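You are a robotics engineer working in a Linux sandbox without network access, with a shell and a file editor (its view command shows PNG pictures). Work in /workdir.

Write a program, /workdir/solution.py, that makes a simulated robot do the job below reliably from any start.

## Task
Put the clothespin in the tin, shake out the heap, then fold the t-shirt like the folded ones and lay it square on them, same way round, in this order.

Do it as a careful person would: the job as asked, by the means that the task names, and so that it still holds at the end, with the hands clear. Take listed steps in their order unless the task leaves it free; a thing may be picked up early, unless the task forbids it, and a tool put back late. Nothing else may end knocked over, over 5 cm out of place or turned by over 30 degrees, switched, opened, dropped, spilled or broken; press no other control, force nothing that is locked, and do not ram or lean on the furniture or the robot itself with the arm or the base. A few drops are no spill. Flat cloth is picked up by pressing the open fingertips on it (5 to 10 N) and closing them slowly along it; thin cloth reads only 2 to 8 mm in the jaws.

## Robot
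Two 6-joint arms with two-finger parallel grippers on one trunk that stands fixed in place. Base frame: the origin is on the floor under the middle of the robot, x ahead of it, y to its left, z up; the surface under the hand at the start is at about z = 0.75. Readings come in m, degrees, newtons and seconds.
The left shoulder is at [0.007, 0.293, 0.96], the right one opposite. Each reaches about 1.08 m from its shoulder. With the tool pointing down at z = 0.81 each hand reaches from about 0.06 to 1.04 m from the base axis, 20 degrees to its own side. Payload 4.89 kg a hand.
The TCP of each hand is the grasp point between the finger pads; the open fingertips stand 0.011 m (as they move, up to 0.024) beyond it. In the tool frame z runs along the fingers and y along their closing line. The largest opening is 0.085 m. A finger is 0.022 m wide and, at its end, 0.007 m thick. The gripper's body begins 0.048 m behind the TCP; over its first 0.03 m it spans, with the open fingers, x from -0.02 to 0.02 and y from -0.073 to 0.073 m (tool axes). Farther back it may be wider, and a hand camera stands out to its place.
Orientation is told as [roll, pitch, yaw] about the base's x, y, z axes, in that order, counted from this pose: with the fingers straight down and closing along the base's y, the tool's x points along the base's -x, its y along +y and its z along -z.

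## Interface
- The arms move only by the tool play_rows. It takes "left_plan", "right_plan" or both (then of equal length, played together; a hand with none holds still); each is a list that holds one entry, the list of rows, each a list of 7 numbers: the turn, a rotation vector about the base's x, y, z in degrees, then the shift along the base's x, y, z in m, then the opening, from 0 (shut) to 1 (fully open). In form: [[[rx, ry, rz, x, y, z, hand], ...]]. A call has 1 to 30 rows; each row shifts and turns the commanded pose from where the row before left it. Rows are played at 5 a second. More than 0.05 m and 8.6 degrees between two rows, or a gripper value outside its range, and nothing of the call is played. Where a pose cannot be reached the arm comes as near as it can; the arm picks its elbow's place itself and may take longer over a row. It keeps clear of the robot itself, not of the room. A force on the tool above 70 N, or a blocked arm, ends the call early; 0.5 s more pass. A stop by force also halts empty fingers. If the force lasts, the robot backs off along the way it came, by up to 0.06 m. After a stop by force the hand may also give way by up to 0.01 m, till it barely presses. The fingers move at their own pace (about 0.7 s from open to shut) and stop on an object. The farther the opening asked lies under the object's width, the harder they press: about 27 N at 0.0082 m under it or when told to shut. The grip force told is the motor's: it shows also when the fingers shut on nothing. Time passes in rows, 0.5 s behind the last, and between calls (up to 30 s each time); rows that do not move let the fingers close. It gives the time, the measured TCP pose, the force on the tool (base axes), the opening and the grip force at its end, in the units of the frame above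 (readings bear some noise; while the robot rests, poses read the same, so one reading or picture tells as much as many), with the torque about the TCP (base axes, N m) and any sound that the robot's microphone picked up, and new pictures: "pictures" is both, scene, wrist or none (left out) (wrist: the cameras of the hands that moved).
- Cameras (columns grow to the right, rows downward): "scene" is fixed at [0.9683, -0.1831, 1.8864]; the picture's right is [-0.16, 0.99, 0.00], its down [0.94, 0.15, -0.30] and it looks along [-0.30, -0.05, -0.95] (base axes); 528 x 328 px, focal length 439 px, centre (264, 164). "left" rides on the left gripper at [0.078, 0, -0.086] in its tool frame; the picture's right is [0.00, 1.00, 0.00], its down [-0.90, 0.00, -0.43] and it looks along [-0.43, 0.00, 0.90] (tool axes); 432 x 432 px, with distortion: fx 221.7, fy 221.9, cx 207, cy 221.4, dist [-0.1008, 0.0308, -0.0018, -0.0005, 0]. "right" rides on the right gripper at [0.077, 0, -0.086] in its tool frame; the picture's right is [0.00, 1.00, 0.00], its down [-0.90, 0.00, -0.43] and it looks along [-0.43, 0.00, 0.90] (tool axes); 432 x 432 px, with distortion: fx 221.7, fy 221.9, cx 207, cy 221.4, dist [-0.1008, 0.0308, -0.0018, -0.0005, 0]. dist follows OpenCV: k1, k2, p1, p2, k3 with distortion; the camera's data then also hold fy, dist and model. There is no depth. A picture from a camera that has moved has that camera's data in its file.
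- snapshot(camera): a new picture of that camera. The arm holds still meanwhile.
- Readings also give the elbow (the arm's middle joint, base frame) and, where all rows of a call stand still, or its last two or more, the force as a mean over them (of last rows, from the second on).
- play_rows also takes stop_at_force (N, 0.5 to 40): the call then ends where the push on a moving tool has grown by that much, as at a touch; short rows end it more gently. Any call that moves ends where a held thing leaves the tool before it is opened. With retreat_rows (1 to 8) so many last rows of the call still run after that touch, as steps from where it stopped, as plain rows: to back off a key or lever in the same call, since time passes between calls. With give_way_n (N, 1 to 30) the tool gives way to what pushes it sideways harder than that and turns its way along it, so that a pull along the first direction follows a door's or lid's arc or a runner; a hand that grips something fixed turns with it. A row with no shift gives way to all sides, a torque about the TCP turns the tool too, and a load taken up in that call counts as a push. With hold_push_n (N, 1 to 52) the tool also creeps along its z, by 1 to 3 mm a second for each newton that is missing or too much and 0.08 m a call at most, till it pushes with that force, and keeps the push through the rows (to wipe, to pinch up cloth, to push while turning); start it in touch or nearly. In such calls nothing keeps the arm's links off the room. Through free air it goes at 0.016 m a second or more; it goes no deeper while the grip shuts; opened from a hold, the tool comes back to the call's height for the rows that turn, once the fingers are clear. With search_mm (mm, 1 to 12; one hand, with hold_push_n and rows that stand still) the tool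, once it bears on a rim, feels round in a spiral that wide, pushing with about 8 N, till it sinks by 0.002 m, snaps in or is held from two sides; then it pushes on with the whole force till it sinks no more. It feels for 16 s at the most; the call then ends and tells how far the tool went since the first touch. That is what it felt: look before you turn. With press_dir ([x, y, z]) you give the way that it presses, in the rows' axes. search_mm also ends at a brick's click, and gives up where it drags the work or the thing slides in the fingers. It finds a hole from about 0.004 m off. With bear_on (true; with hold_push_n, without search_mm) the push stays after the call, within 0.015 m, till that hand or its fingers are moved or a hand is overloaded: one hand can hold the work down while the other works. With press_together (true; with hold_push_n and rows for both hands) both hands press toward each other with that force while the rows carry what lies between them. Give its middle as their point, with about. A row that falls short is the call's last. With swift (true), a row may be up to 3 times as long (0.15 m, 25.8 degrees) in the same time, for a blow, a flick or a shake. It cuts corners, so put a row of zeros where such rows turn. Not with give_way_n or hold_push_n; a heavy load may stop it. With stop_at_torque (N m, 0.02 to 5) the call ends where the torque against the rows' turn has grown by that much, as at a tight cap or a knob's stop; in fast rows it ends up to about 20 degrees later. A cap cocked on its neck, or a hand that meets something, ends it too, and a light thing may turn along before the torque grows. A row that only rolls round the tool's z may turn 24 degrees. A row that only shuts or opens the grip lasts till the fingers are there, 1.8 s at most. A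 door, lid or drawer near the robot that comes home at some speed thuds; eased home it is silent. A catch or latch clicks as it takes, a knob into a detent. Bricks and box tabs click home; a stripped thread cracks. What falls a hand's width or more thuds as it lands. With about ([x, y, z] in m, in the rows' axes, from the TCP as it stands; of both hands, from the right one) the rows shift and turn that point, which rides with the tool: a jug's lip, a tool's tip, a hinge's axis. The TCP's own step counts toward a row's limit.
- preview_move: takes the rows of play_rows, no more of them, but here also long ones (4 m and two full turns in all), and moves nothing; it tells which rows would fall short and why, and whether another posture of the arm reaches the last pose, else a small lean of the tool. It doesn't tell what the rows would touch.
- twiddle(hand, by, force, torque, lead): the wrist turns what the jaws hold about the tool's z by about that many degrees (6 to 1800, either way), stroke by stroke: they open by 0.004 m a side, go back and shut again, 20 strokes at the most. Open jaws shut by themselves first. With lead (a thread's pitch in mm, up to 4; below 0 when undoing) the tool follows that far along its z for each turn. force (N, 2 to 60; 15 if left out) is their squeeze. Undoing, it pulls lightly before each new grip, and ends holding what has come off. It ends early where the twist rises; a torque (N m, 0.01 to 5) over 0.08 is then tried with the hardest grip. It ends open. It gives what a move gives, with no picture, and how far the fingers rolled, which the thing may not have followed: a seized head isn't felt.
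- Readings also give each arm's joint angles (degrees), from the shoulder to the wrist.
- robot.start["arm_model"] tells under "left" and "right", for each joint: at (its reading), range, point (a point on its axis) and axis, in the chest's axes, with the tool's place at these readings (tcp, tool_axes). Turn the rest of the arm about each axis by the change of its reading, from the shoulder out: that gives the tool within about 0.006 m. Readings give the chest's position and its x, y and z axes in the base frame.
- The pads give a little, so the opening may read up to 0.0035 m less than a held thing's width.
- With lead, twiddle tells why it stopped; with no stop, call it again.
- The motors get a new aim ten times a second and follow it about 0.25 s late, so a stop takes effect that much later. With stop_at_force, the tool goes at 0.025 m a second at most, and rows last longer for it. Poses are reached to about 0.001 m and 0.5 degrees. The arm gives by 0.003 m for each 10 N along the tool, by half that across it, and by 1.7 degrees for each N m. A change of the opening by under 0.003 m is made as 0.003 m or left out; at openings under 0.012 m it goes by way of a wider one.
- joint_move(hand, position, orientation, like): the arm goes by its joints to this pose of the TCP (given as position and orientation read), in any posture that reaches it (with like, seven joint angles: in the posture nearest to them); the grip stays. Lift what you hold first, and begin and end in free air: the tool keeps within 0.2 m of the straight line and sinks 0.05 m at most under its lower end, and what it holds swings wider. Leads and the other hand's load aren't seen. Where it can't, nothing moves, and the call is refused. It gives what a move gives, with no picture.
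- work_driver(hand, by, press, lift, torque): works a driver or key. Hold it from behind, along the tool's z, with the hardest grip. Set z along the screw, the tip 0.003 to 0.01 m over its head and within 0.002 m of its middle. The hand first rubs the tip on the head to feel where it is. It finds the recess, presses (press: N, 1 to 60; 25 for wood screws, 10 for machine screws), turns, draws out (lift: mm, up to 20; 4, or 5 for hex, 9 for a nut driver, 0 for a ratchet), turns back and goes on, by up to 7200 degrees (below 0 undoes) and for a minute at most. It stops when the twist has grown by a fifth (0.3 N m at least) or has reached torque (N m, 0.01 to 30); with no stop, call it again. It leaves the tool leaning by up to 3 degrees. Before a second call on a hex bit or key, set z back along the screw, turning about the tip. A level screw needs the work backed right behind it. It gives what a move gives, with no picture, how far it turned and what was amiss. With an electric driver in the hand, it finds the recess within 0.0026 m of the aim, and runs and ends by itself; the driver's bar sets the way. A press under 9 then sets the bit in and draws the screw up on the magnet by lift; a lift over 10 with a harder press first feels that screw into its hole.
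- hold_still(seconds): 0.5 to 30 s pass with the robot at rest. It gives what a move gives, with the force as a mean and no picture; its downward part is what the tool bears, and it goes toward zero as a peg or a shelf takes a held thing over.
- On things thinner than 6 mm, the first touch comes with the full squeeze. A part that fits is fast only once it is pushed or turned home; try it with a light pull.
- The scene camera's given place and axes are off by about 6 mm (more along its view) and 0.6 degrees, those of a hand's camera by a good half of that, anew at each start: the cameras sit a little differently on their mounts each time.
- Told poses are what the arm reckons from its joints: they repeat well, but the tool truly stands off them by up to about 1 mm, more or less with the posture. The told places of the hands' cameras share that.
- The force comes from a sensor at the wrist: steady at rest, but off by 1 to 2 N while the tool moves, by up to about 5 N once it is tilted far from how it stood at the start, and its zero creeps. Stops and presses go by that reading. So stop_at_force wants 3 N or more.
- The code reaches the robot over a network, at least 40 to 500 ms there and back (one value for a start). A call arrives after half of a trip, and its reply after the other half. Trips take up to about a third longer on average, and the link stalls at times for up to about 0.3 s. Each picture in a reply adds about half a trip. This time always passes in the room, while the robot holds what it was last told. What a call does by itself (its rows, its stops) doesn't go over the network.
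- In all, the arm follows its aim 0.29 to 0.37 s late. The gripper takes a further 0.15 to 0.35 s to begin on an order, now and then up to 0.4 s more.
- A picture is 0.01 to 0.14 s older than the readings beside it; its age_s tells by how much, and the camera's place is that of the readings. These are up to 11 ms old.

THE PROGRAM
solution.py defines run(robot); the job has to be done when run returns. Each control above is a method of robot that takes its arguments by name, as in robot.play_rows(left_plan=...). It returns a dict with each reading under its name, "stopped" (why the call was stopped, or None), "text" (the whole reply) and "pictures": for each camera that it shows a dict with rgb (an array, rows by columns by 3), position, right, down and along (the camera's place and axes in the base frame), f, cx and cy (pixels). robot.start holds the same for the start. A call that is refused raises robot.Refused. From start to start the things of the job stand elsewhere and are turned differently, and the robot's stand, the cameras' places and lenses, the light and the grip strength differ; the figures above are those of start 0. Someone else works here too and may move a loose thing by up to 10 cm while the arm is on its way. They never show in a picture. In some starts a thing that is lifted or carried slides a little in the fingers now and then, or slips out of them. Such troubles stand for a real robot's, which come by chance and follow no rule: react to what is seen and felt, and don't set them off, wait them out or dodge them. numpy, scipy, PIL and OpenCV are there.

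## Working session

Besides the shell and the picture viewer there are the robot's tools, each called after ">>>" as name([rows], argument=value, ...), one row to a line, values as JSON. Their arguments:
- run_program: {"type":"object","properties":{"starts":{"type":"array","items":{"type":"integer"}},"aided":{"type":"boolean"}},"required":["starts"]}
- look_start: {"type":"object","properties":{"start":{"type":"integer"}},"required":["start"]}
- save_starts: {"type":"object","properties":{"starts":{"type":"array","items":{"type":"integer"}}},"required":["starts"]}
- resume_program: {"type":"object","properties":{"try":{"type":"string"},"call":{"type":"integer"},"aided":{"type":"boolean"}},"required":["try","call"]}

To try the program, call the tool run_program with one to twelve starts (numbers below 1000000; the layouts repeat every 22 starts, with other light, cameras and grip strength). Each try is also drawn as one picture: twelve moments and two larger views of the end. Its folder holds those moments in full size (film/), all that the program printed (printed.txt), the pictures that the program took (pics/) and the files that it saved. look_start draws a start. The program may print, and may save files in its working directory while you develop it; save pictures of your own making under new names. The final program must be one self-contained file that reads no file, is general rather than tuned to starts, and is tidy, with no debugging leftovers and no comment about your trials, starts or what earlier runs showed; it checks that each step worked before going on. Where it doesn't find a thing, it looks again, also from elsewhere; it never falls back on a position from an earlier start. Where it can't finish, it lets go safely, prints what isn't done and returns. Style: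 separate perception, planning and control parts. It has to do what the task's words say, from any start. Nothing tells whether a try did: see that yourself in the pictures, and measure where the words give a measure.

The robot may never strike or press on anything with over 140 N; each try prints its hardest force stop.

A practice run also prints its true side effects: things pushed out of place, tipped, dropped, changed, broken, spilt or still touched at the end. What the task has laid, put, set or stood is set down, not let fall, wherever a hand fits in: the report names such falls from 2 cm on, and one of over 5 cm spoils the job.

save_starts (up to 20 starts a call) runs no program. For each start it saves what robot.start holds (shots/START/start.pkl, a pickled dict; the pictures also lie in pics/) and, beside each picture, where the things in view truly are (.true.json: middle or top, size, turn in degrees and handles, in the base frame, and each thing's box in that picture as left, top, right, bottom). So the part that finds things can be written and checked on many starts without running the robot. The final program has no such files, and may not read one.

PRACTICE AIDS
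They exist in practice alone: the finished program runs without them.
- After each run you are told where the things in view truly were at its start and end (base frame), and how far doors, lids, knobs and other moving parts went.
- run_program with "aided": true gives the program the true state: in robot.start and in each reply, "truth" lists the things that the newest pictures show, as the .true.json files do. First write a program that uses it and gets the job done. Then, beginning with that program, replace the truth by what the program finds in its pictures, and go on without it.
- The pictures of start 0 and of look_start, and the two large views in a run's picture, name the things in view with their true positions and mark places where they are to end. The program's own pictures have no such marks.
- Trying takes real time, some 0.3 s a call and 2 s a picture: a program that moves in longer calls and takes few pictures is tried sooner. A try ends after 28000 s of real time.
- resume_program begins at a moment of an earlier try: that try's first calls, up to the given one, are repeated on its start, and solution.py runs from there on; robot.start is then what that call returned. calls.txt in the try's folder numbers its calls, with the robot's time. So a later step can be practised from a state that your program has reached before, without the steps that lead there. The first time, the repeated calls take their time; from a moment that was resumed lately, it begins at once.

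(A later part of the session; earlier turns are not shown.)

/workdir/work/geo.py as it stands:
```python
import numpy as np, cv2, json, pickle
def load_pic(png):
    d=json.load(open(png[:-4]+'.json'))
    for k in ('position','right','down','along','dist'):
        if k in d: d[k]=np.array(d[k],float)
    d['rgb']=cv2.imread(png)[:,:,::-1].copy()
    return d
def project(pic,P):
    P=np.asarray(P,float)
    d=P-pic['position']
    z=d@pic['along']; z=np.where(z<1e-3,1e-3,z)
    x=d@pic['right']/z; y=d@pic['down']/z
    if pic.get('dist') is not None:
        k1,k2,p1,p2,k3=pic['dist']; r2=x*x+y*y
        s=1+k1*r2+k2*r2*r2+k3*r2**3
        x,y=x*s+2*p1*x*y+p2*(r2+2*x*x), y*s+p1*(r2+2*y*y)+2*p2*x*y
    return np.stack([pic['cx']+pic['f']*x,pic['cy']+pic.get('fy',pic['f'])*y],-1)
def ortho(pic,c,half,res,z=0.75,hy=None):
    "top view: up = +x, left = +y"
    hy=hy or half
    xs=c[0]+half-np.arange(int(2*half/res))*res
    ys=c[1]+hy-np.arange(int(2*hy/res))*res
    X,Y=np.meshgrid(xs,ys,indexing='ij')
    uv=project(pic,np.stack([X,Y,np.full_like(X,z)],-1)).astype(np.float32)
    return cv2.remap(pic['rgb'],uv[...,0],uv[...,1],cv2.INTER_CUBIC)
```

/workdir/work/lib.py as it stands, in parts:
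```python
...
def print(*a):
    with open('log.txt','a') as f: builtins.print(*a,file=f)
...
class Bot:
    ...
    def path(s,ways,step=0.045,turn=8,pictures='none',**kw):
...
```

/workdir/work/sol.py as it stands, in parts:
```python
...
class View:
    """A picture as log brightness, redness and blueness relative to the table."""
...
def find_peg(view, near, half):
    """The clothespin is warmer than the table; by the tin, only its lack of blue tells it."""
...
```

View /workdir/work/o1.png

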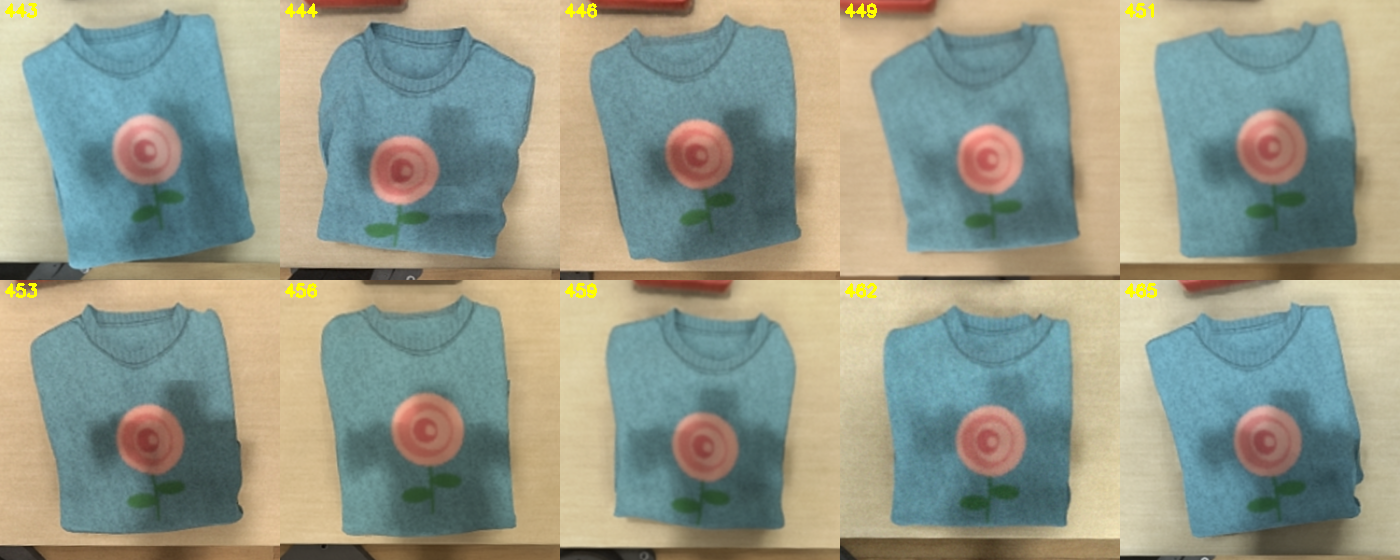

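View /workdir/work/o.png

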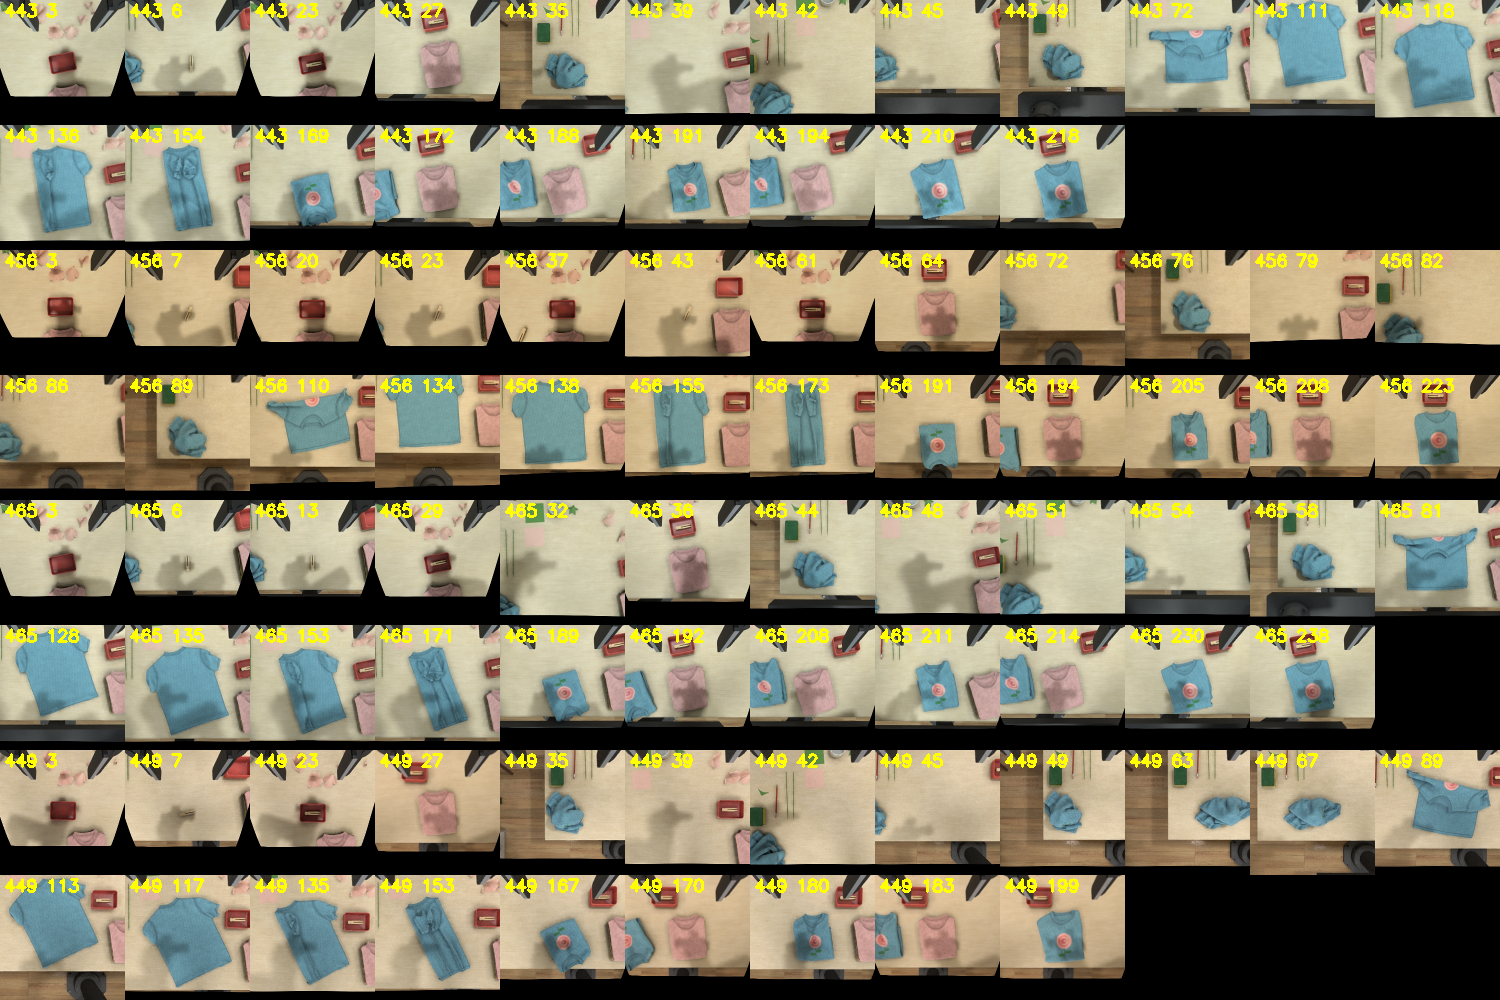

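```bash
cd /workdir; python3 - <<'E'
import sys,glob; sys.path.insert(0,'/workdir/work')
from geo import *; from final import *
for st,hi in (('456',62),('465',30)):
  for f in sorted(glob.glob('/workdir/runs/085_start%s/pics/*.png'%st)):
    n=int(f.split('/')[-1][:3])
    if 0<n<hi:
        p=load_pic(f); v=View(p,0.085); b=find_peg(v,p['position'][:2],0.3)
        print(st,n,p['position'].round(2),b and (b.centre.round(3),round(b.angle)))
E
sed -n 1,50p runs/085_start456/calls.txt | awk '{printf "%s:%s ",$1,substr($4,1,4)}'; echo; for d in runs/085_*; do echo -n "${d: -3}:$(ls $d/pics/*.png | awk -F/ '{n=substr($NF,1,3)+0; if(n>0&&n<30)c++}END{print c}') "; done
```

```text
456 3 [ 0.83 -0.34  1.08] None
456 7 [ 0.68 -0.03  1.08] (array([ 0.67 , -0.034]), 160)
456 10 [ 0.6  -0.01  0.94] (array([ 0.671, -0.032]), 158)
456 20 [ 0.84 -0.33  1.08] None
456 23 [ 0.67 -0.03  1.08] (array([ 0.672, -0.034]), 162)
456 27 [ 0.6  -0.01  0.94] (array([ 0.671, -0.033]), 160)
456 37 [ 0.84 -0.33  1.08] None
456 40 [ 0.67 -0.03  1.08] (array([ 0.724, -0.124]), 159)
456 43 [ 0.73 -0.12  1.18] (array([ 0.724, -0.125]), 161)
456 47 [ 0.65 -0.1   0.94] (array([ 0.725, -0.122]), 159)
456 53 [ 0.86 -0.25  0.91] None
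456 61 [ 0.84 -0.33  1.08] None
465 3 [ 0.58 -0.35  1.08] None
465 6 [ 0.34 -0.03  1.08] (array([ 0.339, -0.029]), -174)
465 10 [ 0.26 -0.04  0.94] None
465 13 [ 0.34 -0.03  1.08] (array([ 0.338, -0.029]), -175)
465 22 [ 0.56 -0.27  0.91] None
465 29 [ 0.57 -0.34  1.08] None
1:prev 2:play 3:snap 4:prev 5:play 6:snap 7:prev 8:play 9:snap 10:play 11:play 12:play 13:play 14:play 15:prev 16:play 17:snap 18:prev 19:play 20:snap 21:prev 22:play 23:snap 24:play 25:play 26:play 27:play 28:play 29:prev 30:play 31:snap 32:prev 33:play 34:snap 35:prev 36:play 37:snap 38:prev 39:play 40:snap 41:play 42:play 43:play 44:play 45:snap 46:play 47:play 48:play 49:prev 50:play 
443:6 444:6 446:6 449:6 451:6 453:6 456:6 459:6 462:6 465:6 
```

```bash
cd /workdir; S=260 N=3 python3 work/judge.py 081_start411 081_start433 081_start455; cmp solution.py runs/085_start465/solution.py && echo "final file is the one tried"
```

```text
081_start411 158 calls | 0.210 x 0.187 fill 0.981 out 0.008 turn -4.9 misfit 0.021 pile 0.228 x 0.190  
081_start433 161 calls | 0.244 x 0.192 fill 0.976 out 0.004 turn 2.1 misfit 0.011 pile 0.231 x 0.193  
081_start455 158 calls | 0.226 x 0.186 fill 0.996 out 0.004 turn 0.8 misfit 0.005 pile 0.229 x 0.190  
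final file is the one tried
```

View /workdir/work/o.png

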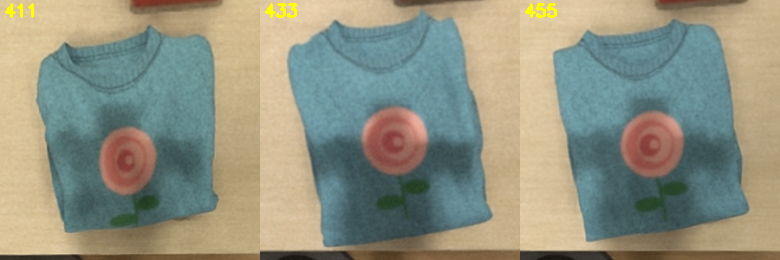

